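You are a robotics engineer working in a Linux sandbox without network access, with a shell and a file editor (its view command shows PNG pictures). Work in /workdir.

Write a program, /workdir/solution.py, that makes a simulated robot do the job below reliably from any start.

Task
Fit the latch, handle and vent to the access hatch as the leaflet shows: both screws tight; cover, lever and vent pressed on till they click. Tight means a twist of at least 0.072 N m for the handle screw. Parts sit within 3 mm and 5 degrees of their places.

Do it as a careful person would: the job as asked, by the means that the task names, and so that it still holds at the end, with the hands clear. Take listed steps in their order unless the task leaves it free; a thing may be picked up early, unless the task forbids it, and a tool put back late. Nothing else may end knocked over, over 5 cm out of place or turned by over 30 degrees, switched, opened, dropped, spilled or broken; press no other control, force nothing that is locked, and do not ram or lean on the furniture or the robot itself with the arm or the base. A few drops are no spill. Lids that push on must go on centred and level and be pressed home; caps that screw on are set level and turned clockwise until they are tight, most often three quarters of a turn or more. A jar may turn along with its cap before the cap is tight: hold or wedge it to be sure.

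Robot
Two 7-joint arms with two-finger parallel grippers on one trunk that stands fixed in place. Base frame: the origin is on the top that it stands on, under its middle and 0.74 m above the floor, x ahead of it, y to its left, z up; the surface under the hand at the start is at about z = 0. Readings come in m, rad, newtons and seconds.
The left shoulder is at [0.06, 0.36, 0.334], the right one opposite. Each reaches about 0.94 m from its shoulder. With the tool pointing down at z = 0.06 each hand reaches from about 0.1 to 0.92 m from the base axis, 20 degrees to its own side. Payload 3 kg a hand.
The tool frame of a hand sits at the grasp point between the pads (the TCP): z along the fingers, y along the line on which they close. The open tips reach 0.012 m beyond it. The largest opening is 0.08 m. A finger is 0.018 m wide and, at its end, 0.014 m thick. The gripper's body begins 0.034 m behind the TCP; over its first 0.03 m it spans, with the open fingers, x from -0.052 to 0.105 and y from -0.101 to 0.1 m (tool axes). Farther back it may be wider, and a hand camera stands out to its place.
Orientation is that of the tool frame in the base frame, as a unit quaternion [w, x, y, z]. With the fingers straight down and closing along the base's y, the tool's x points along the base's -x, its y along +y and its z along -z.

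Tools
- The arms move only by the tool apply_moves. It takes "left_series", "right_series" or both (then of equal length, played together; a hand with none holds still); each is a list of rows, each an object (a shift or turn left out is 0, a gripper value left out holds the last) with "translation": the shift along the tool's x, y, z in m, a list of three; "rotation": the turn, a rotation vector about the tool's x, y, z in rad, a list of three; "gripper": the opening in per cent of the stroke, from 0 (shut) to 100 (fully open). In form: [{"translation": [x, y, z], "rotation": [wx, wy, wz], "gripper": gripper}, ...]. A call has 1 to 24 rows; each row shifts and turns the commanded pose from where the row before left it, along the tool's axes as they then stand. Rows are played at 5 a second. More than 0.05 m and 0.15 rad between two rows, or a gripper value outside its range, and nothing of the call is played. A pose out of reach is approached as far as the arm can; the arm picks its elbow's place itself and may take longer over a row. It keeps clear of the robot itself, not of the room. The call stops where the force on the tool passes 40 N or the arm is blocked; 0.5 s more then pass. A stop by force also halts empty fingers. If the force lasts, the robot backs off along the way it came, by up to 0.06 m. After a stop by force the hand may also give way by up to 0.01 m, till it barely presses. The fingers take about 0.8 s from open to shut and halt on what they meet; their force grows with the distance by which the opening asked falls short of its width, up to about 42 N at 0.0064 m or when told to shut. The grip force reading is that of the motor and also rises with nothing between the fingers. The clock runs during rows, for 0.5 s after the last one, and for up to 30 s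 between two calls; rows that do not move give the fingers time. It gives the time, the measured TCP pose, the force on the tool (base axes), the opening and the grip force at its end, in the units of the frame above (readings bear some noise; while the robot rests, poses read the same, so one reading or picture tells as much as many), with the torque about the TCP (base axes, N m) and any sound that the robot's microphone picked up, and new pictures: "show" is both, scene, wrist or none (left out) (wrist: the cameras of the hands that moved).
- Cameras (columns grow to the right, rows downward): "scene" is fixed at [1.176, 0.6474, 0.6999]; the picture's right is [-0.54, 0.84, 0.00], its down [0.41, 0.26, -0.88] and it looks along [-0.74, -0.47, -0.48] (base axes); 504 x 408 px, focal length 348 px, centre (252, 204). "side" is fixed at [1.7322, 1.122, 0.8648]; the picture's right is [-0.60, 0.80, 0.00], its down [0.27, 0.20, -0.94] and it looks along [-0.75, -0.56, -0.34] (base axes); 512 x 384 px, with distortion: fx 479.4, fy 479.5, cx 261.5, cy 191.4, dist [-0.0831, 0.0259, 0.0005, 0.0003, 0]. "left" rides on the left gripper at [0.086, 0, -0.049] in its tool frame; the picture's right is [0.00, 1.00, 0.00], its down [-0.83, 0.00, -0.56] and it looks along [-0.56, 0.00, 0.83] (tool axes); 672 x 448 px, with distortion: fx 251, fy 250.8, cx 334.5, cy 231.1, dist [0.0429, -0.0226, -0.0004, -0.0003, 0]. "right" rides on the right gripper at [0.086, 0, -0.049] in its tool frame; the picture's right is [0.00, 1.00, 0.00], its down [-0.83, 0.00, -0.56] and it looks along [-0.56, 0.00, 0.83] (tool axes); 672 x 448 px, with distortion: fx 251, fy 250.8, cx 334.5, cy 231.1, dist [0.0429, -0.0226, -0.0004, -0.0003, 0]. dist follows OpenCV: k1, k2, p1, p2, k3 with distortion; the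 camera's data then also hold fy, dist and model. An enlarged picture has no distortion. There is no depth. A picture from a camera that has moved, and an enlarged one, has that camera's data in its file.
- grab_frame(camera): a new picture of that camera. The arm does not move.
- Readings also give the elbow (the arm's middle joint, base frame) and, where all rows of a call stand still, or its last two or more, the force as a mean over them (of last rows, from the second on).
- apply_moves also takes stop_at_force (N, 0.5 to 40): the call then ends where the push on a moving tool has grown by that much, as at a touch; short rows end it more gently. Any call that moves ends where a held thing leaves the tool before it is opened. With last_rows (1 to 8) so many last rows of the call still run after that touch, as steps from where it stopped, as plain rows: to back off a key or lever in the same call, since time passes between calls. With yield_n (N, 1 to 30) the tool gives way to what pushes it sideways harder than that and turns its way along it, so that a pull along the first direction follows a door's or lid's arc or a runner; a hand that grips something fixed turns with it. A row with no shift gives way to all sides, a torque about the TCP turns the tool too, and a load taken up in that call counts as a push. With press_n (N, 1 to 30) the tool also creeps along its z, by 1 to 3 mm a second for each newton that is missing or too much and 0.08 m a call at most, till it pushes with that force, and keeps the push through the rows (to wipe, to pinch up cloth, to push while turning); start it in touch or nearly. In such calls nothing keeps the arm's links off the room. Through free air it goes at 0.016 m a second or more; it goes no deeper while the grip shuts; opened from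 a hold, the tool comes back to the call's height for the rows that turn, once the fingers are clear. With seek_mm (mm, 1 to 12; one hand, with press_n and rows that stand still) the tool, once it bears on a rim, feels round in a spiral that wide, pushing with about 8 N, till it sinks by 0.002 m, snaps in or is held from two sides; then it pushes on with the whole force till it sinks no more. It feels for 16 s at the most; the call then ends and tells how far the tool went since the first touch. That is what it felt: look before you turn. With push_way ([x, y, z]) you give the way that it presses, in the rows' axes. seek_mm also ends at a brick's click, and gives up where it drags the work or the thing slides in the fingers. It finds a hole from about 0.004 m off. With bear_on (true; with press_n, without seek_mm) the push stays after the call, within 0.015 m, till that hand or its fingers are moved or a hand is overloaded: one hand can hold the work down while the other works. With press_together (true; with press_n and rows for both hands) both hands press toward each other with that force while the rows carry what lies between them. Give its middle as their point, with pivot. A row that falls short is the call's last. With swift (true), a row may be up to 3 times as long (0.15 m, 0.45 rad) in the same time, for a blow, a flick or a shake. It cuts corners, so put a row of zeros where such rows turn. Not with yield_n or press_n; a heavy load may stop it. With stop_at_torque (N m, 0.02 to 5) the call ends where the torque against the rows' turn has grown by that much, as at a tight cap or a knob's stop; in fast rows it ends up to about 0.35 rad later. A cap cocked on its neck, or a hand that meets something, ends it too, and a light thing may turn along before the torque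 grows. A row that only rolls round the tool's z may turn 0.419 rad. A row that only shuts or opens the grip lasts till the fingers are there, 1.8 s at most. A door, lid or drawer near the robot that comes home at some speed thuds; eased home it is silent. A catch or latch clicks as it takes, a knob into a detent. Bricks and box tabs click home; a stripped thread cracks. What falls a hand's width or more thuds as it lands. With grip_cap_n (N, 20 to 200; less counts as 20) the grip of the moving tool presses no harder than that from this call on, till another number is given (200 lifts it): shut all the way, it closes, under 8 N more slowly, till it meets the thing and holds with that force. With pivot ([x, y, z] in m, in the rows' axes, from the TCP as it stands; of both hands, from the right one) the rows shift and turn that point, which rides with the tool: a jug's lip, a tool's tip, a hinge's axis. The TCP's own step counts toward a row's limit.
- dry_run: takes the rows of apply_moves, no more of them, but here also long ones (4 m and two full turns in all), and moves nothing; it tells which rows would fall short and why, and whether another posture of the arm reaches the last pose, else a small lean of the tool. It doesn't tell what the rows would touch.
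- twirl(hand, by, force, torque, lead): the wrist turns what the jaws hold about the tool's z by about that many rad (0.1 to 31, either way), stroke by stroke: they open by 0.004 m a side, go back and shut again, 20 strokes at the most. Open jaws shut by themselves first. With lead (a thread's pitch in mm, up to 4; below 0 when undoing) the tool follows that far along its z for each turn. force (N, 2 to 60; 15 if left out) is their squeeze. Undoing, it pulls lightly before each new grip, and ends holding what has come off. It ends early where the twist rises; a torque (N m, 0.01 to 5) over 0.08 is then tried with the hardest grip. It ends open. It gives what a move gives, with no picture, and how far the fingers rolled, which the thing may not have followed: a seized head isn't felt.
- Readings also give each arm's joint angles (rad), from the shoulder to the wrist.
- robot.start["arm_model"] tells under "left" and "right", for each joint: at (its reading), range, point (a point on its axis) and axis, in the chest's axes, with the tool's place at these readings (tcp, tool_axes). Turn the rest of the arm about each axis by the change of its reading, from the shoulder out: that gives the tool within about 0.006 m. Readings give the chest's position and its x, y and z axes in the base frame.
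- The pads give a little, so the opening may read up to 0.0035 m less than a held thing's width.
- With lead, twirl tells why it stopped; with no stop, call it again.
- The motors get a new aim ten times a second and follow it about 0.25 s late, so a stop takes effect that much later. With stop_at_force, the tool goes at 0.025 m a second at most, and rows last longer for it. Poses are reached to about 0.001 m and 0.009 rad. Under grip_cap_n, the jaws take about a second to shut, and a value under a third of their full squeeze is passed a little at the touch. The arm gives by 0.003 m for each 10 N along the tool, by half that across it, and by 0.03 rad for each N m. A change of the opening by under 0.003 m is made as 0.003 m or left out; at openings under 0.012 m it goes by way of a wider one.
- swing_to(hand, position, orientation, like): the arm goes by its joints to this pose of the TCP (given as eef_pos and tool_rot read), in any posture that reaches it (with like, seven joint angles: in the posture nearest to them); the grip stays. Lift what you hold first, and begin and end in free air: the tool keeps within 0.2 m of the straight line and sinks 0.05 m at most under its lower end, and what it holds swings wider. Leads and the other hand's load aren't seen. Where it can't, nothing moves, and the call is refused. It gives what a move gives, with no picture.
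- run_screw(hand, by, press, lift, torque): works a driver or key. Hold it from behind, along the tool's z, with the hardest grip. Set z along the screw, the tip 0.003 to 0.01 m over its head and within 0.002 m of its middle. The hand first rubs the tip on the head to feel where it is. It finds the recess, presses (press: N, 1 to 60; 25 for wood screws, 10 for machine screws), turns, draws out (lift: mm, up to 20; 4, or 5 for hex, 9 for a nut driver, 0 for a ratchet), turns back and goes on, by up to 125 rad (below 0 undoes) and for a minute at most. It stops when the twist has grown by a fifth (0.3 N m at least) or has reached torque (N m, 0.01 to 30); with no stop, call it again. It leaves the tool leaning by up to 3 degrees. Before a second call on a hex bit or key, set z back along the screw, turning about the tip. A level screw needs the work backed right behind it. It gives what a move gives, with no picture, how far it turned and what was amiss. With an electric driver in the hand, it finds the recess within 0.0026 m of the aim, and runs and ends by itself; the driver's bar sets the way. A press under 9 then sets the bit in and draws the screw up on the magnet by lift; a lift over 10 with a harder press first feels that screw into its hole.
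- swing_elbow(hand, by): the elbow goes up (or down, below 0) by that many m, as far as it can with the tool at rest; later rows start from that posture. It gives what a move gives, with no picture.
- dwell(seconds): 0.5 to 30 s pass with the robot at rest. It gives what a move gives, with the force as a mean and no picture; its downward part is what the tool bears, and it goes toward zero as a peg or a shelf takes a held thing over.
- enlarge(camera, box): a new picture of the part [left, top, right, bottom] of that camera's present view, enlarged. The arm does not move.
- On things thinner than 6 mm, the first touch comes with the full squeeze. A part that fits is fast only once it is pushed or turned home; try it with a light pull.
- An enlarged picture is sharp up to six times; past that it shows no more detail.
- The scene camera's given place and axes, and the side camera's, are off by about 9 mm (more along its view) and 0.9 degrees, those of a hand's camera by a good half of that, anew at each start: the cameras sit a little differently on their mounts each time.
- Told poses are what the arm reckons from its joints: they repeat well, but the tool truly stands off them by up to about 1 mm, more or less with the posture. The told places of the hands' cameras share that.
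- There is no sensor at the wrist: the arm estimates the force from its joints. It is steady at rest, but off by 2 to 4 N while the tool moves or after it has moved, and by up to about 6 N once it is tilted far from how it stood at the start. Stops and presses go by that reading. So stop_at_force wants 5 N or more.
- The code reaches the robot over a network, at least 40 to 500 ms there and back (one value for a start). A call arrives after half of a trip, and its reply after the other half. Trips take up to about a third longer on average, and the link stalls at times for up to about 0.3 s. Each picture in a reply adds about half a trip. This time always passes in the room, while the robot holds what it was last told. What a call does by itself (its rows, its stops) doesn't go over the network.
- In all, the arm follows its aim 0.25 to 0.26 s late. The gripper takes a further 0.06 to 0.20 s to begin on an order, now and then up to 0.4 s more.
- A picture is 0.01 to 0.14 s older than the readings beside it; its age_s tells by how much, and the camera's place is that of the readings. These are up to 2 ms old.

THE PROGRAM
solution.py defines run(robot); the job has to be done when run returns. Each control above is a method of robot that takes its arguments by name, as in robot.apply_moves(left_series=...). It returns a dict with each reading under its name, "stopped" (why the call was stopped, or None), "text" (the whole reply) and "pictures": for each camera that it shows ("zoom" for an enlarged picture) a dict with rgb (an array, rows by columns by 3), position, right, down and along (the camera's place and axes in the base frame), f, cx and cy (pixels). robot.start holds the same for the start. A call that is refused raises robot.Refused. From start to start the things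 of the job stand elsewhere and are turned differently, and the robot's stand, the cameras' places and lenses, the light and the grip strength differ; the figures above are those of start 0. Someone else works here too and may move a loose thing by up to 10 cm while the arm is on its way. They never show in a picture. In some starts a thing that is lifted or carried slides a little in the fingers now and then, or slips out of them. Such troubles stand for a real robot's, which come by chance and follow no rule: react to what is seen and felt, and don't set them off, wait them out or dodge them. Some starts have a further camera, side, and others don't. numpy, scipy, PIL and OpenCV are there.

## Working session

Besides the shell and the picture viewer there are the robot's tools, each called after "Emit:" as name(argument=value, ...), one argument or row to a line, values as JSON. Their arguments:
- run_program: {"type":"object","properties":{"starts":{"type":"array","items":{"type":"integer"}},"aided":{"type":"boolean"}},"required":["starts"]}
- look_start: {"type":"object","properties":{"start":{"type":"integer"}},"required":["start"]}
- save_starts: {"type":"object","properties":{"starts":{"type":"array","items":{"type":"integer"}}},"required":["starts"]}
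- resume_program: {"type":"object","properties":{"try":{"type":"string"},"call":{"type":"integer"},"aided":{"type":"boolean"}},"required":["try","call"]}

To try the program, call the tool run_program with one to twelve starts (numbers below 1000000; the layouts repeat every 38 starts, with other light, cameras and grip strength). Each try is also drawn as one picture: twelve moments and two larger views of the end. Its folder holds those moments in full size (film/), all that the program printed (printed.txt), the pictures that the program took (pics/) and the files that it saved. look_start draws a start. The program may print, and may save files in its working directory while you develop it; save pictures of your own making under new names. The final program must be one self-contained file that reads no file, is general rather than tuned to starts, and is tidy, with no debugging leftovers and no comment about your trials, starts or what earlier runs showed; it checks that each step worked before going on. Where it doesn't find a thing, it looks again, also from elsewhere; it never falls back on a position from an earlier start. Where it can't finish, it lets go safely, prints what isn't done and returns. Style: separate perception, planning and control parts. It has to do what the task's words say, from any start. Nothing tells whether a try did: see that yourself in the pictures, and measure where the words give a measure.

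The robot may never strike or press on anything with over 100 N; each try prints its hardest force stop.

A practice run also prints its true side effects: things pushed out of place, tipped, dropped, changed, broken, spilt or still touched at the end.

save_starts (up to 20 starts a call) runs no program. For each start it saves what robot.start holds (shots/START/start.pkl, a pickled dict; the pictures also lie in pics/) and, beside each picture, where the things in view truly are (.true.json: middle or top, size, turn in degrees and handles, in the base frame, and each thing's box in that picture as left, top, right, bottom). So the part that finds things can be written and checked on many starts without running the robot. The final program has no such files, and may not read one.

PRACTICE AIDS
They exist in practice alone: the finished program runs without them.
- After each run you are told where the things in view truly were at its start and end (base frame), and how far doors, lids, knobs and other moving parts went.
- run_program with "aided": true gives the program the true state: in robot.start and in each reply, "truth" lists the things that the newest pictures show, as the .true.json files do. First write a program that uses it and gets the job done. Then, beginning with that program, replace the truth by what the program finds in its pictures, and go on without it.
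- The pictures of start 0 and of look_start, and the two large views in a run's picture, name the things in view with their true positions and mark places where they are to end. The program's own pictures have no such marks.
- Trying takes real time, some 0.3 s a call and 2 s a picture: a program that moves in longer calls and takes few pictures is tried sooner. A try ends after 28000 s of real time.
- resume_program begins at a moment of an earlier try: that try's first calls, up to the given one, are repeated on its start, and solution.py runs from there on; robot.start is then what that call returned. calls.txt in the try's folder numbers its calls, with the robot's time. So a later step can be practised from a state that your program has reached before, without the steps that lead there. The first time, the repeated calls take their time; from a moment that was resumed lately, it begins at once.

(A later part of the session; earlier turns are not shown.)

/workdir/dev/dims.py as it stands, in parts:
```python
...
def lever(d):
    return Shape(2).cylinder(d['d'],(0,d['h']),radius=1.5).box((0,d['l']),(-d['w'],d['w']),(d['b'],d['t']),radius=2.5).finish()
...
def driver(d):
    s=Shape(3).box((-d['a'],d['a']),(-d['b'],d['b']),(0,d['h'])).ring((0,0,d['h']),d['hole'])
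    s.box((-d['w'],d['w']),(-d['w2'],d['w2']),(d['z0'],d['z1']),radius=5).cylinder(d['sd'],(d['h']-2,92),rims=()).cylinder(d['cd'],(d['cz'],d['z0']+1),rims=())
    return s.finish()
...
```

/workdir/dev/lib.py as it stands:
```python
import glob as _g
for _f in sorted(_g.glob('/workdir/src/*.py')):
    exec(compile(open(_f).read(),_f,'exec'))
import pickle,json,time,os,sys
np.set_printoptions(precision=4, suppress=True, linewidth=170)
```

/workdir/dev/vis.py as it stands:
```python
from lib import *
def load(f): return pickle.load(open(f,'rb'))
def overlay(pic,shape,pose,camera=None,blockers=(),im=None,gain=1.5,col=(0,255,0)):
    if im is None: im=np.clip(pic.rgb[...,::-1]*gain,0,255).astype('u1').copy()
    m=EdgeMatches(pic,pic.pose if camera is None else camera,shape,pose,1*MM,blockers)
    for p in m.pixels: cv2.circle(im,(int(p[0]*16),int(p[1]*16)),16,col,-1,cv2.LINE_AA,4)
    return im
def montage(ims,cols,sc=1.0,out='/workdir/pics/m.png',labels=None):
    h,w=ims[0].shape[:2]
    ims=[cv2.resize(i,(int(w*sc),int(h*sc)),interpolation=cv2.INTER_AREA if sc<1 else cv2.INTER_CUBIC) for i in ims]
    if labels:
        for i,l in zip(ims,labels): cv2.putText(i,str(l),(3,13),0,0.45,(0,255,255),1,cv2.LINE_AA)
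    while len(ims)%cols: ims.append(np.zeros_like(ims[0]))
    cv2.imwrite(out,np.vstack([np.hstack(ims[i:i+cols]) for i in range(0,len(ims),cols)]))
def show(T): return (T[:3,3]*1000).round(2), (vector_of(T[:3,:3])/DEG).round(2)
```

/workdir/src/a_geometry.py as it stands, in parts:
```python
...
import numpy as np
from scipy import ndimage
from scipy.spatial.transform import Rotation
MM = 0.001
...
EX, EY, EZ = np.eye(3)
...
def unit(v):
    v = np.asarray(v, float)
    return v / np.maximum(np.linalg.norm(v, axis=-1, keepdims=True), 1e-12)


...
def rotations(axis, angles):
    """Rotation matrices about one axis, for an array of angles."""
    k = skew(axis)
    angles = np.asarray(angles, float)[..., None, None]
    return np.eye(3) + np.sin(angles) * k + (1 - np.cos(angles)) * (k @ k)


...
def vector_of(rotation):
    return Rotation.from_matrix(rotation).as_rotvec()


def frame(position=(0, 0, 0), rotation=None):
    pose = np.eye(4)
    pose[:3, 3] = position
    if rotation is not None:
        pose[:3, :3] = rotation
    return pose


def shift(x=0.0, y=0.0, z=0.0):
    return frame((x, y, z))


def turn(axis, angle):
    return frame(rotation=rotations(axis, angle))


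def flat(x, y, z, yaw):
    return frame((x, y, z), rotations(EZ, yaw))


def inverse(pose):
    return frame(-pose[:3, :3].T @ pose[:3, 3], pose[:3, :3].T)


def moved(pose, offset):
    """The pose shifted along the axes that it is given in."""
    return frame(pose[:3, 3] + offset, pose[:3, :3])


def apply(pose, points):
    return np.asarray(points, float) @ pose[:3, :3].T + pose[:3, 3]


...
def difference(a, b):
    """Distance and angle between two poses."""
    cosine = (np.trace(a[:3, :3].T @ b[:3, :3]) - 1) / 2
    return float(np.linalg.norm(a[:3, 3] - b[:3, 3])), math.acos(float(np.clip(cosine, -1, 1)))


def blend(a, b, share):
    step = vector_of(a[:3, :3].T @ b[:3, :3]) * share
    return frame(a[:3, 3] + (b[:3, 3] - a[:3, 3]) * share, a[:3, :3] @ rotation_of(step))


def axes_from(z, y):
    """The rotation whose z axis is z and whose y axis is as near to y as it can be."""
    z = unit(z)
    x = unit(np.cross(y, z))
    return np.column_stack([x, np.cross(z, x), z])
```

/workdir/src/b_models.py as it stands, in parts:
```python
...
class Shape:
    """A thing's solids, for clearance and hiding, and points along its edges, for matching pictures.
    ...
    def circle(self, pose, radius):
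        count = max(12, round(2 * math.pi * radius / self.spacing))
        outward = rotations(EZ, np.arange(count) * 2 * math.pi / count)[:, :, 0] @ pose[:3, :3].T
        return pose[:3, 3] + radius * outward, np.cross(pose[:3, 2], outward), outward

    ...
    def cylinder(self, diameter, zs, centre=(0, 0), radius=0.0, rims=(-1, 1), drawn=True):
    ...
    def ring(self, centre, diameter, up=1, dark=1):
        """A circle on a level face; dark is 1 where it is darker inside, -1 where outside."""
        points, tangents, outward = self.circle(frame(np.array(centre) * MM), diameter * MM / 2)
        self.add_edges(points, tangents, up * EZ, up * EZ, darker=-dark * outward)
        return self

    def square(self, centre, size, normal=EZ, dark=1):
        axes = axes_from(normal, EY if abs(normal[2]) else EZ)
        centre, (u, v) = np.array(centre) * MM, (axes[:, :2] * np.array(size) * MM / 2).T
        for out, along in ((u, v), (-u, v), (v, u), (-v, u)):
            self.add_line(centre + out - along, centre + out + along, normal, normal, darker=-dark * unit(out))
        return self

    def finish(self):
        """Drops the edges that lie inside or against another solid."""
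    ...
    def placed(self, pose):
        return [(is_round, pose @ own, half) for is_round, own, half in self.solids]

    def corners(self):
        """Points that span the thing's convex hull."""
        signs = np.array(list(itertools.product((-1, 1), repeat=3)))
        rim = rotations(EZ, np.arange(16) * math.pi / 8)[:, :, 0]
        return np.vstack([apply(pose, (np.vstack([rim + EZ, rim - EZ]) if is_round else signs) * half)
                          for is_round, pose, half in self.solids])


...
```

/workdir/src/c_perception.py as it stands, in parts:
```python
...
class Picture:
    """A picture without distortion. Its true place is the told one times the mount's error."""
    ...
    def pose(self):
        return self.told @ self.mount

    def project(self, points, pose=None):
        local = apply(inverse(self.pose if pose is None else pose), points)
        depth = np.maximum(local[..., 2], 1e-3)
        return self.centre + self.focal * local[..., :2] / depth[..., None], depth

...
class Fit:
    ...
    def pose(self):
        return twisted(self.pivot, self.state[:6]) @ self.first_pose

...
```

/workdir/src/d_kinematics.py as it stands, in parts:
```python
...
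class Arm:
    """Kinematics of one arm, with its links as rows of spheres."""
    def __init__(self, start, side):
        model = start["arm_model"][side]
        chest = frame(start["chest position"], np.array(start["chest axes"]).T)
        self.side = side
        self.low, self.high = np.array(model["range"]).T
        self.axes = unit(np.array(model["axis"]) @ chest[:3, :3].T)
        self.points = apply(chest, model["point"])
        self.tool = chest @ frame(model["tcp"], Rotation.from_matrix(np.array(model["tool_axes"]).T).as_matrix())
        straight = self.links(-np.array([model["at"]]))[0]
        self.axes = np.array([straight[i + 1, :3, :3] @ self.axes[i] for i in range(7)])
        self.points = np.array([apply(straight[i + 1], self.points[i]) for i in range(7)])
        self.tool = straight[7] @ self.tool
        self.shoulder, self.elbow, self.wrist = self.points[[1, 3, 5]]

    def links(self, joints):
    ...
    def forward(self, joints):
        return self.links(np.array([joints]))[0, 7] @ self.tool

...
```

View /workdir/pics/m.png

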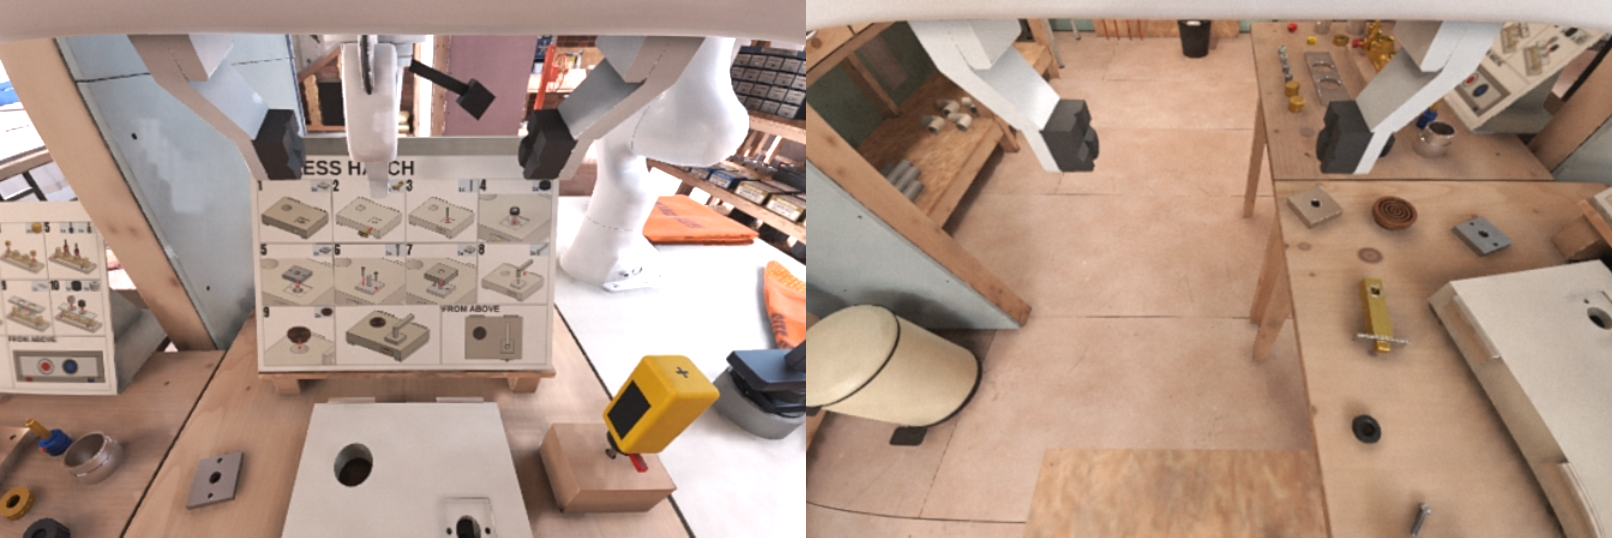

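```bash
cd /workdir; cat > src/b_parts.py <<'E'


class Kind:
    """A sort of part: its shape, its symmetries, where it can be pinched and how it can lie.

    A pinch is a point, the line along which the fingers close, and the width there.
    A round part is the same after any turn about its z axis.
    """

    def __init__(self, name, shape, pinches=(), turns=1, is_round=False, ups=(EZ,), others=()):
        self.name, self.shape, self.is_round = name, shape.finish(), is_round
        self.pinches = [(np.array(point) * MM, unit(axis), width * MM) for point, axis, width in pinches]
        turns = 24 if is_round else turns
        self.symmetries = [other @ turn(EZ, 2 * math.pi * i / turns) for other in (np.eye(4), *others)
                           for i in range(turns)]
        self.corners = shape.corners()
        self.middle = (self.corners.min(0) + self.corners.max(0)) / 2
        self.radius = np.linalg.norm(self.corners - self.middle, axis=1).max()
        self.ups = [unit(up) for up in ups]

    def lying(self, up, x, y, yaw, level=0.0):
        """The pose in which the part rests on a level top with that side up and its middle over x, y."""
        rotation = rotations(EZ, yaw) @ axes_from(up, EY if abs(up[1]) < 0.9 else EZ).T
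        middle = rotation @ self.middle
        return frame((x - middle[0], y - middle[1], level - (self.corners @ up).min()), rotation)


HATCH_TOP = 55 * MM
SPINDLE_AXIS = shift(-62 * MM, 38 * MM)
VENT_AXIS = shift(62 * MM, -22 * MM)
SCREW_PITCH = 19.5 * MM


def hatch_shape():
    shape = Shape(3).box((-125, 125), (-95, 95), (15, 55))
    shape.square((-62, 38, 55), (53.4, 53.4)).ring((-62, 38, 52.5), 25.2).ring((62, -22, 55), 45)
    shape.ring((-81.5, 38, 52.5), 5.6).ring((-42.5, 38, 52.5), 5.6).square((-62, 95, 33), (21.6, 20), EY)
    for xs in ((-109, -43), (43, 109)):
        shape.box(xs, (-104, -95), (15, 57), drawn=False)
    return shape.box((-123, 123), (-93, 93), (0, 15), drawn=False)


def latch_shape():
    shape = Shape(1.5).box((-10, 10), (-19, 57.3), (0, 18.4)).box((-28, 28), (57.3, 60.3), (0, 18.4), 0.3)
    shape.box((-7, 7), (58.3, 71), (2.7, 15.7), 2.3)
    return shape.square((0, 0, 18.4), (9.6, 9.6)).square((0, 0, 0), (9.6, 9.6), -EZ)


def plate_shape():
    shape = Shape(1.5).box((-26, 26), (-26, 26), (0, 9.8))
    for z, up in ((9.8, 1), (0, -1)):
        shape.ring((0, 0, z), 13.2, up).ring((-19.5, 0, z), 6, up).ring((19.5, 0, z), 6, up)
    return shape


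def vent_shape():
    shape = Shape(2).cylinder(58, (12, 20.7)).cylinder(43, (0, 12))
    for index, diameter in enumerate((46, 40, 34, 28, 22, 16, 10, 5)):
        shape.ring((0, 0, 20.7), diameter, dark=(-1) ** index)
    return shape


def cover_shape():
    return Shape(1.5).box((-29.5, 29.5), (-29.5, 29.5), (0, 14.8), 0.4).ring((0, 0, 14.8), 15)


def cassette_shape():
    return Shape(1.2).cylinder(24, (0, 9.5)).ring((0, 0, 9.5), 15).ring((0, 0, 0), 15, -1)


def screw_shape():
    return Shape(0.8).cylinder(9.3, (0, 3.6), radius=0.8).cylinder(4.7, (-22, 0), radius=0.9, rims=(-1,))


def lever_shape():
    return Shape(2).cylinder(20, (0, 44), radius=1.5).box((0, 111.5), (-8.4, 8.4), (30.2, 43.6), 2.5)


def driver_shape():
    """Its origin is the tip of the bit."""
    shape = Shape(3).box((-20.7, 20.7), (-20.7, 20.7), (109, 220), 5).cylinder(27, (86, 110), rims=())
    return shape.cylinder(6.9, (0, 87), rims=()).box((-5, 5), (-20, 26), (97, 107), drawn=False)


HATCH = Kind("hatch", hatch_shape())
LATCH = Kind("latch", latch_shape(), [((0, 43, 9.2), EX, 20), ((0, 25, 9.2), EX, 20), ((0, 25, 9.2), EZ, 18.4)],
             ups=(EZ, -EZ, (0.972, -0.236, 0), (-0.972, -0.236, 0)))
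SPINDLE = Kind("spindle", Shape(1.5).box((-4, 4), (-4, 4), (-36, 36), 0.5), [((0, 0, 29), EY, 8), ((0, 0, 0), EY, 8)],
               turns=4, ups=(EX,), others=[turn(EX, math.pi)])
CASSETTE = Kind("cassette", cassette_shape(), [((0, 0, 4.75), EY, 24), ((0, 0, 4.75), EZ, 9.5)], is_round=True,
                ups=(EZ, -EZ, EX))
PLATE = Kind("plate", plate_shape(), [((0, 0, 4.9), EX, 52), ((0, 0, 4.9), EY, 52)], turns=2, ups=(EZ, -EZ, EX, EY))
SCREW = Kind("screw", screw_shape(), [((0, 0, 1.8), EY, 9.3)], is_round=True, ups=((0.994, 0, 0.108), -EZ))
COVER = Kind("cover", cover_shape(), [((0, 0, 7.4), EY, 59)], turns=4, ups=(EZ, -EZ, EX))
LEVER = Kind("lever", lever_shape(), [((0, 0, 17), EX, 20), ((32, 0, 37), EY, 16.8), ((32, 0, 37), EZ, 13.4)],
             ups=(EY, -EY, -EZ))
VENT = Kind("vent", vent_shape(), [((0, 0, 16.3), EY, 58)], is_round=True, ups=(EZ, -EZ))
DRIVER = Kind("driver", driver_shape(), [((0, 0, 195), EY, 41.4), ((0, 0, 195), EX, 41.4)])


def holders_shape():
    """The blocks that hold driver, spindle and lever. The origin is on the bench under the driver."""
    shape = Shape(2.5).box((-52.7, 52.7), (-35, 35), (0, 70)).ring((0, 0, 70), 11)
    shape.box((-45, 71), (101.3, 141.3), (0, 20)).ring((-32, 121.3, 20), 12.5)
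    shape.ring((10, 121.3, 20), 6.5).ring((52, 121.3, 20), 6.5)
    shape.box((-23.5, 94.5), (187.8, 217.8), (0, 8), 2.5).box((82.5, 94.5), (188, 217.6), (5, 42), 2.5)
    return shape.box((-13, -5), (198.8, 206.8), (8, 34), drawn=False).finish()


def surroundings_shape():
    """What stands round the work, with room to spare, seen from the same origin as the holders."""
    shape = Shape().box((-900, 1500), (-900, 900), (-100, 0), drawn=False)
    shape.box((10, 462), (-340, -88), (0, 82), drawn=False)
    shape.box((10, 462), (-386, -46), (166, 196), drawn=False, rotation=rotations(EX, -54 * DEG))
    shape.box((10, 462), (-560, -285), (0, 350), drawn=False)
    return shape.box((575, 1100), (-900, -80), (0, 900), drawn=False).box((590, 1100), (-80, 270), (0, 90), drawn=False)


HOLDERS = holders_shape()
SURROUNDINGS = surroundings_shape()
DRIVER_IN_HOLDER = shift(z=6 * MM)
SPINDLE_IN_HOLDER = shift(-32 * MM, 121.3 * MM, 40 * MM)
LEVER_ON_HOLDER = shift(-9 * MM, 202.8 * MM, 12.3 * MM)


def hand_shape(opening):
    """The gripper in the tool frame. The first four solids are the pads."""
    shape, half = Shape(), opening / MM / 2
    for x, zs, ys in ((6, (-6, 12), (0, 14)), (9, (-6, 9), (0, 14)),
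                      (10, (-14, -6), (3, 20)), (10.5, (-34, -14), (8, 26))):
        for side in (-1, 1):
            shape.box((-x, x), sorted(side * (half + y) for y in ys), zs, drawn=False)
    for xs, y, zs in (((-22, 22), 103, (-64, -34)), ((-32, 32), 104, (-104, -56)), ((-53, -28), 18, (-84, -43)),
                      ((28, 72), 8, (-104, -68)), ((-46, 46), 100, (-152, -104))):
        shape.box(xs, (-y, y), zs, drawn=False)
    shape.box((73, 98), (-18, 18), (-80, -52), drawn=False, rotation=rotations(EY, -34 * DEG))
    return shape.cylinder(96, (-200, -152), drawn=False)
E
cat >> src/d_kinematics.py <<'E'

    def spheres(self, links):
        """The centres of the spheres that wrap the arm, for each posture."""
        return np.einsum("nkij,kj->nki", links[:, self.sphere_links, :3], self.sphere_points)

    def slack(self, joints):
        """How far the postures are from the ends of the joint ranges."""
        return np.minimum(joints - self.low, self.high - joints).min(-1)

    def follow(self, joints, pose):
        """The posture near the given one that puts the tool at the pose, or None."""
        for _ in range(8):
            links = self.links(joints[None])[0]
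            tool = links[7] @ self.tool
            error = np.concatenate([pose[:3, 3] - tool[:3, 3], vector_of(pose[:3, :3] @ tool[:3, :3].T)])
            if np.abs(error).max() < 3e-4:
                return joints
            axes = np.einsum("kij,kj->ki", links[1:, :3, :3], self.axes)
            points = np.einsum("kij,kj->ki", links[1:, :3, :3], self.points) + links[1:, :3, 3]
            slopes = np.hstack([np.cross(axes, tool[:3, 3] - points), axes]).T
            joints = joints + slopes.T @ np.linalg.solve(slopes @ slopes.T + 1e-5 * np.eye(6), error)
        return None
E
python3 - <<'E'
import re
p='/workdir/src/d_kinematics.py'
s=open(p).read()
s=s.replace("""        self.shoulder, self.elbow, self.wrist = self.points[[1, 3, 5]]
""","""        self.shoulder, self.elbow, self.wrist = shoulder, elbow, wrist = self.points[[1, 3, 5]]
        upper, fore, across = self.axes[2], self.axes[4], self.axes[3]
        flange = apply(self.tool, (0, 0, -0.21))
        spheres = ([(0, shoulder - EZ * d, 0.085) for d in (0.1, 0.2, 0.28)]
                   + [(1, shoulder + self.axes[1] * d, 0.07) for d in (-0.06, 0.06)]
                   + [(2, shoulder + upper * np.sign(upper @ (elbow - shoulder)) * d, 0.068) for d in (0.1, 0.17, 0.24)]
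                   + [(3, elbow + across * d, 0.062) for d in (-0.055, 0.055)]
                   + [(5, wrist - fore * np.sign(fore @ (wrist - elbow)) * d, 0.066) for d in (0.3, 0.23, 0.16)]
                   + [(5, wrist - fore * np.sign(fore @ (wrist - elbow)) * d + self.axes[5] * side, 0.056)
                      for d in (0.09, 0) for side in (-0.07, 0, 0.07)]
                   + [(6, flange + self.tool[:3, 2] * d, 0.052) for d in (-0.035, 0.01)])
        self.sphere_links = np.array([link for link, _, _ in spheres])
        self.sphere_points = np.array([[*point, 1] for _, point, _ in spheres])
        self.radii = np.array([radius for _, _, radius in spheres])
""")
open(p,'w').write(s)
E
cd dev; python3 - <<'E'
from vis import *
d=load('/workdir/shots/12/start.pkl'); a=Arm(d,'left')
print(a.points,a.axes,a.tool,a.low,a.high,sep='\n')
print(a.sphere_points[:,:3])
ims=[]
for s in (12,4):
  d=load(f'/workdir/shots/{s}/start.pkl')
  p=Picture(d['pictures']['scene']); im=cv2.resize(p.rgb[...,::-1],None,fx=1.6,fy=1.6)
  for side in('left','right'):
    a=Arm(d,side); L=a.links(np.array([d[side+'_joint angles']])); c=a.spheres(L)[0]; px,z=p.project(c)
    for u,zz,r in zip(px,z,a.radii): cv2.circle(im,tuple((u*1.6).astype(int)),int(r/zz*p.focal*1.6),(0,255,0),1)
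  B=shift(.292+(.05 if s==4 else 0),.09)
  import itertools
  for r,T,h in SURROUNDINGS.placed(B)[1:]+HOLDERS.placed(B)+hand_shape(.08).placed(Arm(d,'left').forward(d['left_joint angles'])):
    cs=np.array(list(itertools.product((-1,1),repeat=3)))
    for i in range(8):
      for j in range(i):
        if np.abs(cs[i]-cs[j]).sum()==2:
          u=p.project(apply(T,cs[[i,j]]*h))[0]*1.6; cv2.line(im,tuple(u[0].astype(int)),tuple(u[1].astype(int)),(0,255,255),1)
  ims.append(im)
cv2.imwrite('/workdir/pics/m.png',np.hstack([cv2.resize(i,(806,652)) for i in ims]))
E
```

```text
[[ 0.06    0.36    0.334 ]
 [ 0.06    0.36    0.334 ]
 [ 0.06    0.3599  0.65  ]
 [ 0.1425  0.36    0.6501]
 [ 0.06    0.36    1.0341]
 [ 0.06    0.36    1.0341]
 [-0.028   0.36    1.1411]]
[[ 0.      0.     -1.    ]
 [ 0.0002  1.     -0.    ]
 [-0.      0.     -1.    ]
 [ 0.0001  1.     -0.    ]
 [ 0.     -0.     -1.    ]
 [ 0.      1.     -0.    ]
 [-0.0001 -0.     -1.    ]]
[[ 1.     -0.      0.0001 -0.0279]
 [ 0.      1.      0.      0.36  ]
 [-0.0001 -0.      1.      1.2411]
 [ 0.      0.      0.      1.    ]]
[-2.8623 -1.7279 -2.8623  0.1047 -2.8623 -0.576  -3.6477]
[2.8623 1.7279 2.8623 3.0369 2.8623 3.1241 2.0769]
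[[ 0.06    0.36    0.234 ]
 [ 0.06    0.36    0.134 ]
 [ 0.06    0.36    0.054 ]
 [ 0.06    0.3     0.334 ]
 [ 0.06    0.42    0.334 ]
 [ 0.06    0.36    0.434 ]
 [ 0.06    0.36    0.504 ]
 [ 0.06    0.36    0.574 ]
 [ 0.1425  0.305   0.6501]
 [ 0.1425  0.415   0.6501]
 [ 0.06    0.36    0.7341]
 [ 0.06    0.36    0.8041]
 [ 0.06    0.36    0.8741]
 [ 0.06    0.29    0.9441]
 [ 0.06    0.36    0.9441]
 [ 0.06    0.43    0.9441]
 [ 0.06    0.29    1.0341]
 [ 0.06    0.36    1.0341]
 [ 0.06    0.43    1.0341]
 [-0.0279  0.36    0.9961]
 [-0.0279  0.36    1.0411]]
```

View /workdir/pics/m.png

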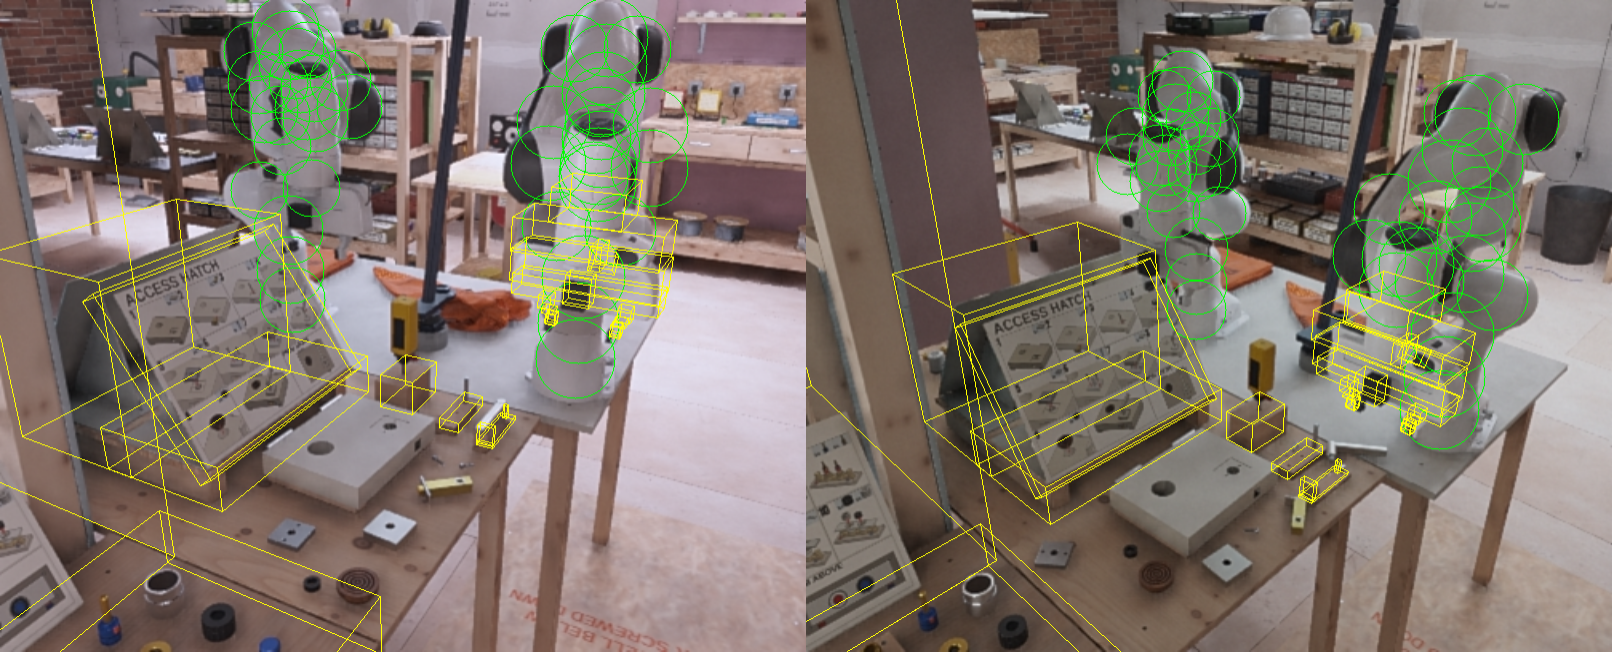

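```bash
cd /workdir; python3 - <<'E'
p='/workdir/src/d_kinematics.py'
s=open(p).read()
i=s.index("\n    def follow(self")
open(p,'w').write(s[:i])
E
cat > src/e_planning.py <<'E'


# ======================================================================================
# Planning: clearance and routes
# ======================================================================================

class Trouble(Exception):
    """A step did not work as it was planned."""


class Thing:
    """A part with its last known pose, which is None while it is lost or held."""

    def __init__(self, name, kind, pose=None):
        self.name, self.kind, self.pose = name, kind, pose
        self.fitted = False

    @property
    def middle(self):
        return apply(self.pose, self.kind.middle)


class World:
    """What is known about the room."""

    MAST = (False, shift(-0.03, 0, 0.5), np.array([0.11, 0.07, 0.5]))
    UNSEEN = (False, shift(0.5, 0, 0), np.array([1.0, 1.2, 0.22]))
    BENCH_TOP = np.array([[-0.2, -0.1], [0.57, 0.27]])

    def __init__(self):
        self.bench = None
        self.things = []
        self.arms = {}

    def solids(self, without=()):
        """The holders and the things, as far as they can hide something."""
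        if self.bench is None:
            return []
        return HOLDERS.placed(self.bench) + [solid for thing in self.things if thing.pose is not None
                                             and thing not in without for solid in thing.kind.shape.placed(thing.pose)]

    def obstacles(self, side, without=()):
        fixed = [self.UNSEEN] if self.bench is None else SURROUNDINGS.placed(self.bench)
        others = [solid for other, solids in self.arms.items() if other != side for solid in solids]
        return Solids(fixed + [self.MAST] + others + self.solids(without))

    def overhang(self, points):
        """How far points lie beyond the edge of the bench."""
        local = apply(inverse(self.bench), points)[..., :2]
        return np.maximum(self.BENCH_TOP[0] - local, local - self.BENCH_TOP[1]).max(-1)


class Solids:
    """Boxes and cylinders, with the distances of other things from them."""

    FAR = 0.04

    def __init__(self, placed):
        self.round, self.poses, self.halves = (np.array(column) for column in zip(*placed))

    def distances(self, points):
        axes = self.poses[:, :3, :3]
        local = points @ np.hstack(list(axes)) - np.einsum("oj,oji->oi", self.poses[:, :3, 3], axes).ravel()
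        local = np.abs(local).reshape(points.shape[:-1] + (-1, 3))
        local[..., self.round, 0] = np.hypot(local[..., self.round, 0], local[..., self.round, 1])
        local[..., self.round, 1] = 0
        beyond = local - self.halves
        return np.linalg.norm(np.maximum(beyond, 0), axis=-1) + np.minimum(beyond.max(-1), 0)

    def extents(self, index, axes):
        sizes = np.abs(axes) * self.halves[index, None]
        return sizes[..., 2] + np.where(self.round[index, None], np.hypot(sizes[..., 0], sizes[..., 1]),
                                        sizes[..., 0] + sizes[..., 1])

    def gaps(self, others, poses):
        """For each pose of the other solids and each of these, at least how far it is from all of ours."""
        placed = np.asarray(poses)[:, None] @ others.poses
        gaps = self.distances(placed[..., :3, 3]) - np.linalg.norm(others.halves, axis=1)[:, None]
        n, k, o = np.nonzero(gaps < self.FAR)
        theirs = placed[n, k, :3, :3].transpose(0, 2, 1) @ self.poses[o, :3, :3]
        offset = np.einsum("pj,pji->pi", placed[n, k, :3, 3] - self.poses[o, :3, 3], self.poses[o, :3, :3])
        ours = np.broadcast_to(np.eye(3), theirs.shape)
        crossed = np.cross(ours[:, :, None], theirs[:, None]).reshape(-1, 9, 3) + 1e-7
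        axes = unit(np.concatenate([ours, theirs, crossed, offset[:, None] * (1, 1, 0) + 1e-7], 1))
        apart = (np.abs(np.sum(axes * offset[:, None], -1)) - self.extents(o, axes)
                 - others.extents(k, axes @ theirs.transpose(0, 2, 1)))
        gaps[n, k, o] = np.maximum(gaps[n, k, o], apart.max(1))
        return np.minimum(gaps.min(-1), self.FAR)


@functools.lru_cache(maxsize=None)
def hand_solids(millimetres):
    return Solids(hand_shape(millimetres * MM).solids)


class Space:
    """The room that one arm has, with its fingers at some opening and maybe a load between them.

    A load is a kind and its pose in the tool frame.
    """

    BODY_MARGIN = np.where(np.arange(len(hand_shape(0).solids)) < 8, 0, 3 * MM)
    ARM_MARGIN = 8 * MM
    FREE = 12 * MM

    def __init__(self, world, arm, opening, load=None, without=()):
        self.world, self.arm, self.load = world, arm, load
        self.obstacles = world.obstacles(arm.side, without)
        self.hand = hand_solids(round(opening / MM))
        self.carried = None if load is None else Solids(load[0].shape.placed(load[1]))

    def hand_gaps(self, poses):
        return (self.obstacles.gaps(self.hand, poses) - self.BODY_MARGIN).min(1)

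    def gaps(self, poses):
        gaps = self.hand_gaps(poses)
        return gaps if self.load is None else np.minimum(gaps, self.obstacles.gaps(self.carried, poses).min(1))

    def arm_gaps(self, joints):
        """The clearance of the links from the room, and of forearm and hand from the arm's own foot."""
        arm, links = self.arm, self.arm.links(joints)
        centres, tools = arm.spheres(links), links[:, 7] @ arm.tool
        moving, lower, outer = arm.sphere_links >= 2, arm.sphere_links <= 2, arm.sphere_links >= 5
        room = self.obstacles.distances(centres[:, moving]).min(-1) - arm.radii[moving]
        own = (np.linalg.norm(centres[:, outer, None] - centres[:, None, arm.sphere_links <= 1], axis=-1)
               - arm.radii[outer, None] - arm.radii[arm.sphere_links <= 1])
        in_tool = (centres[:, lower] - tools[:, None, :3, 3]) @ tools[:, :3, :3]
        hand = self.hand.distances(in_tool).min(-1) - arm.radii[lower]
        return np.min([room.min(1), own.min((1, 2)), hand.min(1)], 0) - self.ARM_MARGIN

    def postures(self, *poses):
        """Postures at the first pose from which the arm can glide through the others, and their costs."""
        later = None
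        for index, pose in reversed(list(enumerate(poses))):
            joints = self.arm.postures(pose)
            joints = joints[self.arm.slack(joints) > 0.04]
            joints = joints[self.arm_gaps(joints) > 0] if len(joints) else joints
            costs = self.arm.strain(joints)
            if later is not None and len(joints):
                distance, angle = difference(pose, poses[index + 1])
                steps = np.abs(joints[:, None] - later[0]).max(-1)
                costs = np.maximum(costs, np.where(steps < 0.2 + 6 * distance + 1.5 * angle, later[1], np.inf).min(1))
            later = joints[costs < np.inf], costs[costs < np.inf]
            if not len(later[0]):
                break
        return later

    def best_posture(self, now, *poses):
        """The best of these postures for an arm that comes from the given one, and its cost."""
        joints, costs = self.postures(*poses)
        if not len(joints):
            return None, np.inf
        costs = costs + 0.3 * np.abs(joints - now).max(1) + 0.1 * np.linalg.norm(joints - now, axis=1)
        return joints[np.argmin(costs)], costs.min()

    def lifted(self, pose, least=0.0):
        """The pose raised till the hand is in free air, or None."""
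        poses = np.array([moved(pose, EZ * height) for height in np.arange(least, least + 0.16, 0.01)])
        free = np.nonzero(self.gaps(poses) > self.FREE + 4 * MM)[0]
        return poses[free[0]] if len(free) else None

    def can_swing(self, a, b):
        shares = np.linspace(0, 1, 3 + int(np.abs(b - a).sum() / 0.06))
        joints = a + shares[:, None] * (b - a)
        tools = self.arm.links(joints)[:, 7] @ self.arm.tool
        places = tools[:, :3, 3]
        line = places[0] + shares[:, None] * (places[-1] - places[0])
        if np.linalg.norm(places - line, axis=1).max() > 0.16 or places[:, 2].min() < line[:, 2].min() - 0.04:
            return False
        if self.load is not None:
            overhang = self.world.overhang(places)
            if overhang.max() > max(overhang[[0, -1]].max() + 5 * MM, -0.04):
                return False
        for gaps, wanted in ((self.gaps(tools), self.FREE), (self.arm_gaps(joints), 0)):
            if gaps.min() < min(wanted, gaps[0] - 1 * MM):
                return False
        return True

    def stops_between(self, a, b, random):
        """Postures that a route may pass through, in ever wider batches."""
        ends = [self.arm.forward(a), self.arm.forward(b)]
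        for wide in (0, 0, 0.5, 1, 1, 1.5, 1.5):
            batch = []
            for share, height in itertools.product((0, 0.25, 0.5, 0.75, 1), (0.04, 0.12)):
                near = np.clip(a + share * (b - a) + random.normal(0, 0.5 * wide, 7), self.arm.low, self.arm.high)
                pose = self.arm.forward(near)
                pose[:3, 3] = blend(*ends, share)[:3, 3] + random.normal(0, 0.01 + 0.05 * wide, 3)
                pose[2, 3] = max(pose[2, 3], 0.05) + height * (1 + wide)
                pose = self.lifted(pose)
                joints = [] if pose is None else self.postures(pose)[0]
                if len(joints):
                    batch.append(joints[np.argmin(np.linalg.norm(joints - near, axis=1))])
            yield batch

    def route(self, a, b):
        """The postures to swing through from a to b, or None."""
        if self.can_swing(a, b):
            return [b]
        nodes, checked = [a, b], {(0, 1): False}
        for batch in self.stops_between(a, b, np.random.default_rng(1)):
            nodes += batch
            heights = np.array([self.arm.forward(node)[2, 3] for node in nodes])
            costs = 0.8 + 1.35 * np.abs(np.array(nodes)[:, None] - nodes).max(-1) + 2 * heights
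            while True:
                for edge, passable in checked.items():
                    costs[edge] = costs[edge] if passable else np.inf
                before = csgraph.dijkstra(costs, indices=0, return_predecessors=True)[1]
                if before[1] < 0:
                    break
                chain = [1]
                while chain[0]:
                    chain.insert(0, before[chain[0]])
                for i, j in zip(chain, chain[1:]):
                    if (i, j) not in checked:
                        checked[i, j] = self.can_swing(nodes[i], nodes[j])
                    if not checked[i, j]:
                        break
                else:
                    return [nodes[i] for i in chain[1:]]
        return None
E
cat >> src/d_kinematics.py <<'E'

    def strain(self, joints):
        """A cost for postures near the ends of the ranges, stretched out or with a low elbow."""
        near_end = np.maximum(0.45 - self.slack(joints), 0) / 0.45
        stretched = np.maximum(1.0 - joints[:, 3], 0)
        return 2 * near_end ** 2 + 2 * stretched + 0.15 * np.abs(joints[:, 2]) + 0.1 * np.abs(joints[:, 4])
E
sed -i 's/^import itertools/import functools\nimport itertools/; s/^from scipy import ndimage/from scipy import ndimage\nfrom scipy.sparse import csgraph/' src/a_geometry.py
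cat > src/g_control.py <<'E'


# ======================================================================================
# Control: one arm with its gripper and camera
# ======================================================================================

class Hand:
    FULL_OPENING = 0.08
    CAMERA_AXES = axes_from((-0.5623, 0, 0.8269), (-0.8269, 0, -0.5623))

    def __init__(self, robot, side, world):
        self.robot, self.side, self.world = robot, side, world
        self.arm = Arm(robot.start, side)
        self.load = None
        self.held = None
        self.read(robot.start)
        self.aim = self.pose
        first = robot.start["pictures"][side]
        self.lens = Picture(first)
        self.told_mount = frame(apply(inverse(self.pose), first["position"]), self.CAMERA_AXES)
        self.mount = np.eye(4)
        self.calibrated = False

    def read(self, reply):
        w, x, y, z = reply[f"{self.side}_tool_rot"]
        self.pose = frame(reply[f"{self.side}_eef_pos"], Rotation.from_quat([x, y, z, w]).as_matrix())
        self.joints = np.array(reply[f"{self.side}_joint angles"])
        self.opening = reply[f"{self.side}_finger_gap"]
        self.force = np.array(reply[f"{self.side}_wrist_force"])
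        centres = self.arm.spheres(self.arm.links(self.joints[None]))[0]
        self.world.arms[self.side] = ([(True, frame(c), np.full(3, r + 0.02)) for c, r in zip(centres, self.arm.radii)]
                                      + [(False, self.pose @ shift(0.025, 0, -0.08), np.array([0.11, 0.13, 0.12]))])
        return reply

    def space(self, opening=None, without=()):
        return Space(self.world, self.arm, self.opening if opening is None else opening, self.load, without)

    def camera_at(self, pose):
        return pose @ self.told_mount @ self.mount

    def go(self, pose, posture=None):
        """Swings through free air to the pose."""
        space = self.space()
        if posture is None:
            posture = space.best_posture(self.joints, pose)[0]
        route = None if posture is None else space.route(self.joints, posture)
        if route is None:
            raise Trouble("there is no free way for the arm")
        for stop, joints in zip([self.arm.forward(joints) for joints in route[:-1]] + [pose], route):
            x, y, z, w = Rotation.from_matrix(stop[:3, :3]).as_quat()
            try:
                reply = self.read(self.robot.swing_to(hand=self.side, position=stop[:3, 3].tolist(),
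                                                      orientation=[w, x, y, z], like=joints.tolist()))
            except self.robot.Refused as refusal:
                raise Trouble(f"a swing was refused ({refusal})") from None
            self.settle(stop, reply)
            if reply["stopped"] or difference(self.pose, stop)[0] > 5 * MM:
                raise Trouble(f"a swing did not arrive ({reply['stopped']})")

    def settle(self, wanted, reply):
        """Keeps track of the pose that the motors aim at."""
        distance, angle = difference(self.pose, wanted)
        self.aim = self.pose if reply["stopped"] or distance > 8 * MM or angle > 0.1 else wanted

    def play(self, rows, **options):
        return self.read(self.robot.apply_moves(**{f"{self.side}_series": rows}, **options))

    def glide(self, *poses, step=15 * MM, **options):
        """Moves along straight lines through the poses, by at most a step per row."""
        path = [self.aim]
        for pose in poses:
            distance, angle = difference(path[-1], pose)
            count = max(1, math.ceil(max(distance / step, angle / min(8 * step, 0.14))))
            path += [blend(path[-1], pose, (i + 1) / count) for i in range(count)]
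        for first in range(0, len(path) - 1, 24):
            part = path[first:first + 25]
            steps = [inverse(a) @ b for a, b in zip(part, part[1:])]
            reply = self.play([{"translation": s[:3, 3].tolist(), "rotation": vector_of(s[:3, :3]).tolist()}
                               for s in steps], **options)
            self.settle(part[-1], reply)
            if reply["stopped"]:
                break
        return reply

    def set_opening(self, opening, **options):
        return self.play([{"gripper": float(np.clip(100 * opening / self.FULL_OPENING, 0, 100))}], **options)

    def zoom(self, points, margin=0.0):
        """An enlarged picture of the part of the view that holds the points."""
        pixels, depth = self.lens.project(np.array(points), self.camera_at(self.pose))
        low, high = np.clip([pixels.min(0), pixels.max(0)], 0, self.lens.size)
        half = (high - low) / 2 + margin * self.lens.focal / depth.min()
        half = self.lens.size / 2 * np.clip((2 * half / self.lens.size).max(), 1 / 6, 1)
        middle = np.clip((low + high) / 2, half, self.lens.size - half)
        reply = self.robot.enlarge(camera=self.side, box=[*(middle - half).tolist(), *(middle + half).tolist()])
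        picture = Picture(reply["pictures"]["zoom"], self.mount)
        self.pose = picture.tool = picture.told @ inverse(self.told_mount)
        picture.in_the_way = hand_shape(self.opening).placed(self.pose)
        return picture
E
cd dev; python3 - <<'E'
from vis import *
print(axes_from((-0.5623, 0, 0.8269), (-0.8269, 0, -0.5623)))
d=load('/workdir/shots/12/start.pkl')
class R: start=d
w=World(); H={s:Hand(R,s,w) for s in('left','right')}; w.bench=shift(.292,.09)
w.things=[Thing('hatch',HATCH,flat(.517,.108,0,-.05)),Thing('driver',DRIVER,w.bench@DRIVER_IN_HOLDER)]
h=H['left']; sp=h.space(); DOWN=np.diag([-1.,1,-1])
t=time.time(); T=frame((.45,.2,.12),rotations(EZ,2.)@DOWN); q,c=sp.best_posture(h.joints,T,moved(T,-EZ*.05)); print(q,c,time.time()-t)
t=time.time(); print(sp.route(h.joints,q),time.time()-t)
T=frame((.8,.1,.03),rotations(EZ,-1.)@DOWN); q2,c=sp.best_posture(h.joints,T); print(q2,c)
T=frame((.28,.25,.1),rotations(EZ,0.)@DOWN); q,c=sp.best_posture(h.joints,T); print(q,c)
t=time.time(); print(sp.route(q2,q),time.time()-t)
print(h.told_mount)
E
```

```text
[[ 0.     -0.8269 -0.5623]
 [ 1.      0.      0.    ]
 [ 0.     -0.5623  0.8269]]
None inf 0.003922462463378906Traceback (most recent call last):
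  File "<stdin>", line 9, in <module>
  File "/workdir/src/e_planning.py", line 197, in route
    if self.can_swing(a, b):
       ~~~~~~~~~~~~~~^^^^^^
  File "/workdir/src/e_planning.py", line 163, in can_swing
    shares = np.linspace(0, 1, 3 + int(np.abs(b - a).sum() / 0.06))
                                              ~~^~~
TypeError: unsupported operand type(s) for -: 'NoneType' and 'float'
```

```bash
cd /workdir/dev; cat > t1.py <<'E'
from vis import *
d=load('/workdir/shots/12/start.pkl')
class R: start=d
w=World(); H={s:Hand(R,s,w) for s in('left','right')}; w.bench=shift(.292,.09)
w.things=[Thing('hatch',HATCH,flat(.517,.108,0,-.05)),Thing('driver',DRIVER,w.bench@DRIVER_IN_HOLDER)]
h=H['left']; sp=h.space(); DOWN=np.diag([-1.,1,-1])
T=frame((.45,.2,.12),rotations(EZ,2.)@DOWN); P=h.arm.postures(T); print(len(P)); print(P[::6], sp.arm_gaps(P[::6]))
c=h.arm.spheres(h.arm.links(P[:1]))[0]; D=sp.obstacles.distances(c)-h.arm.radii[:,None]; print(D.min(1),D.argmin(1))
E
python3 t1.py
```

```text
40
[[ 2.2979 -0.1801 -1.9774  2.6472 -0.3863  0.4518 -3.6177]
 [ 2.0317 -0.5083 -1.773   2.5926 -0.9076  0.6497 -3.2577]
 [-1.1864 -0.7921  1.7091  2.5595  1.1634  0.8754  1.6023]
 [-1.3718 -0.2888  1.8613  2.629   0.5996  0.5045  1.9623]
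 [-1.0484  0.3688  1.3218  2.615  -0.728   0.5528 -3.3777]
 [-1.2173  1.1444  1.4921  2.5377 -1.3793  1.1797 -3.0177]
 [ 1.8435  0.4006 -1.3342  2.6096  0.7733  0.5736  1.8423]] [-0.0181 -0.0153 -0.0613 -0.0614 -0.0154 -0.0154 -0.0613]
[ 0.149   0.049  -0.031   0.2599  0.1813  0.2354  0.2447  0.2542  0.2043  0.2579  0.1294  0.1018  0.0781  0.0247  0.0674  0.1223 -0.0101  0.0432  0.0982 -0.0073 -0.0063] [ 0  0  0  6  6  6  6  6  6 28 28 28 28 28 28 28 28 28 28 28 28]
```

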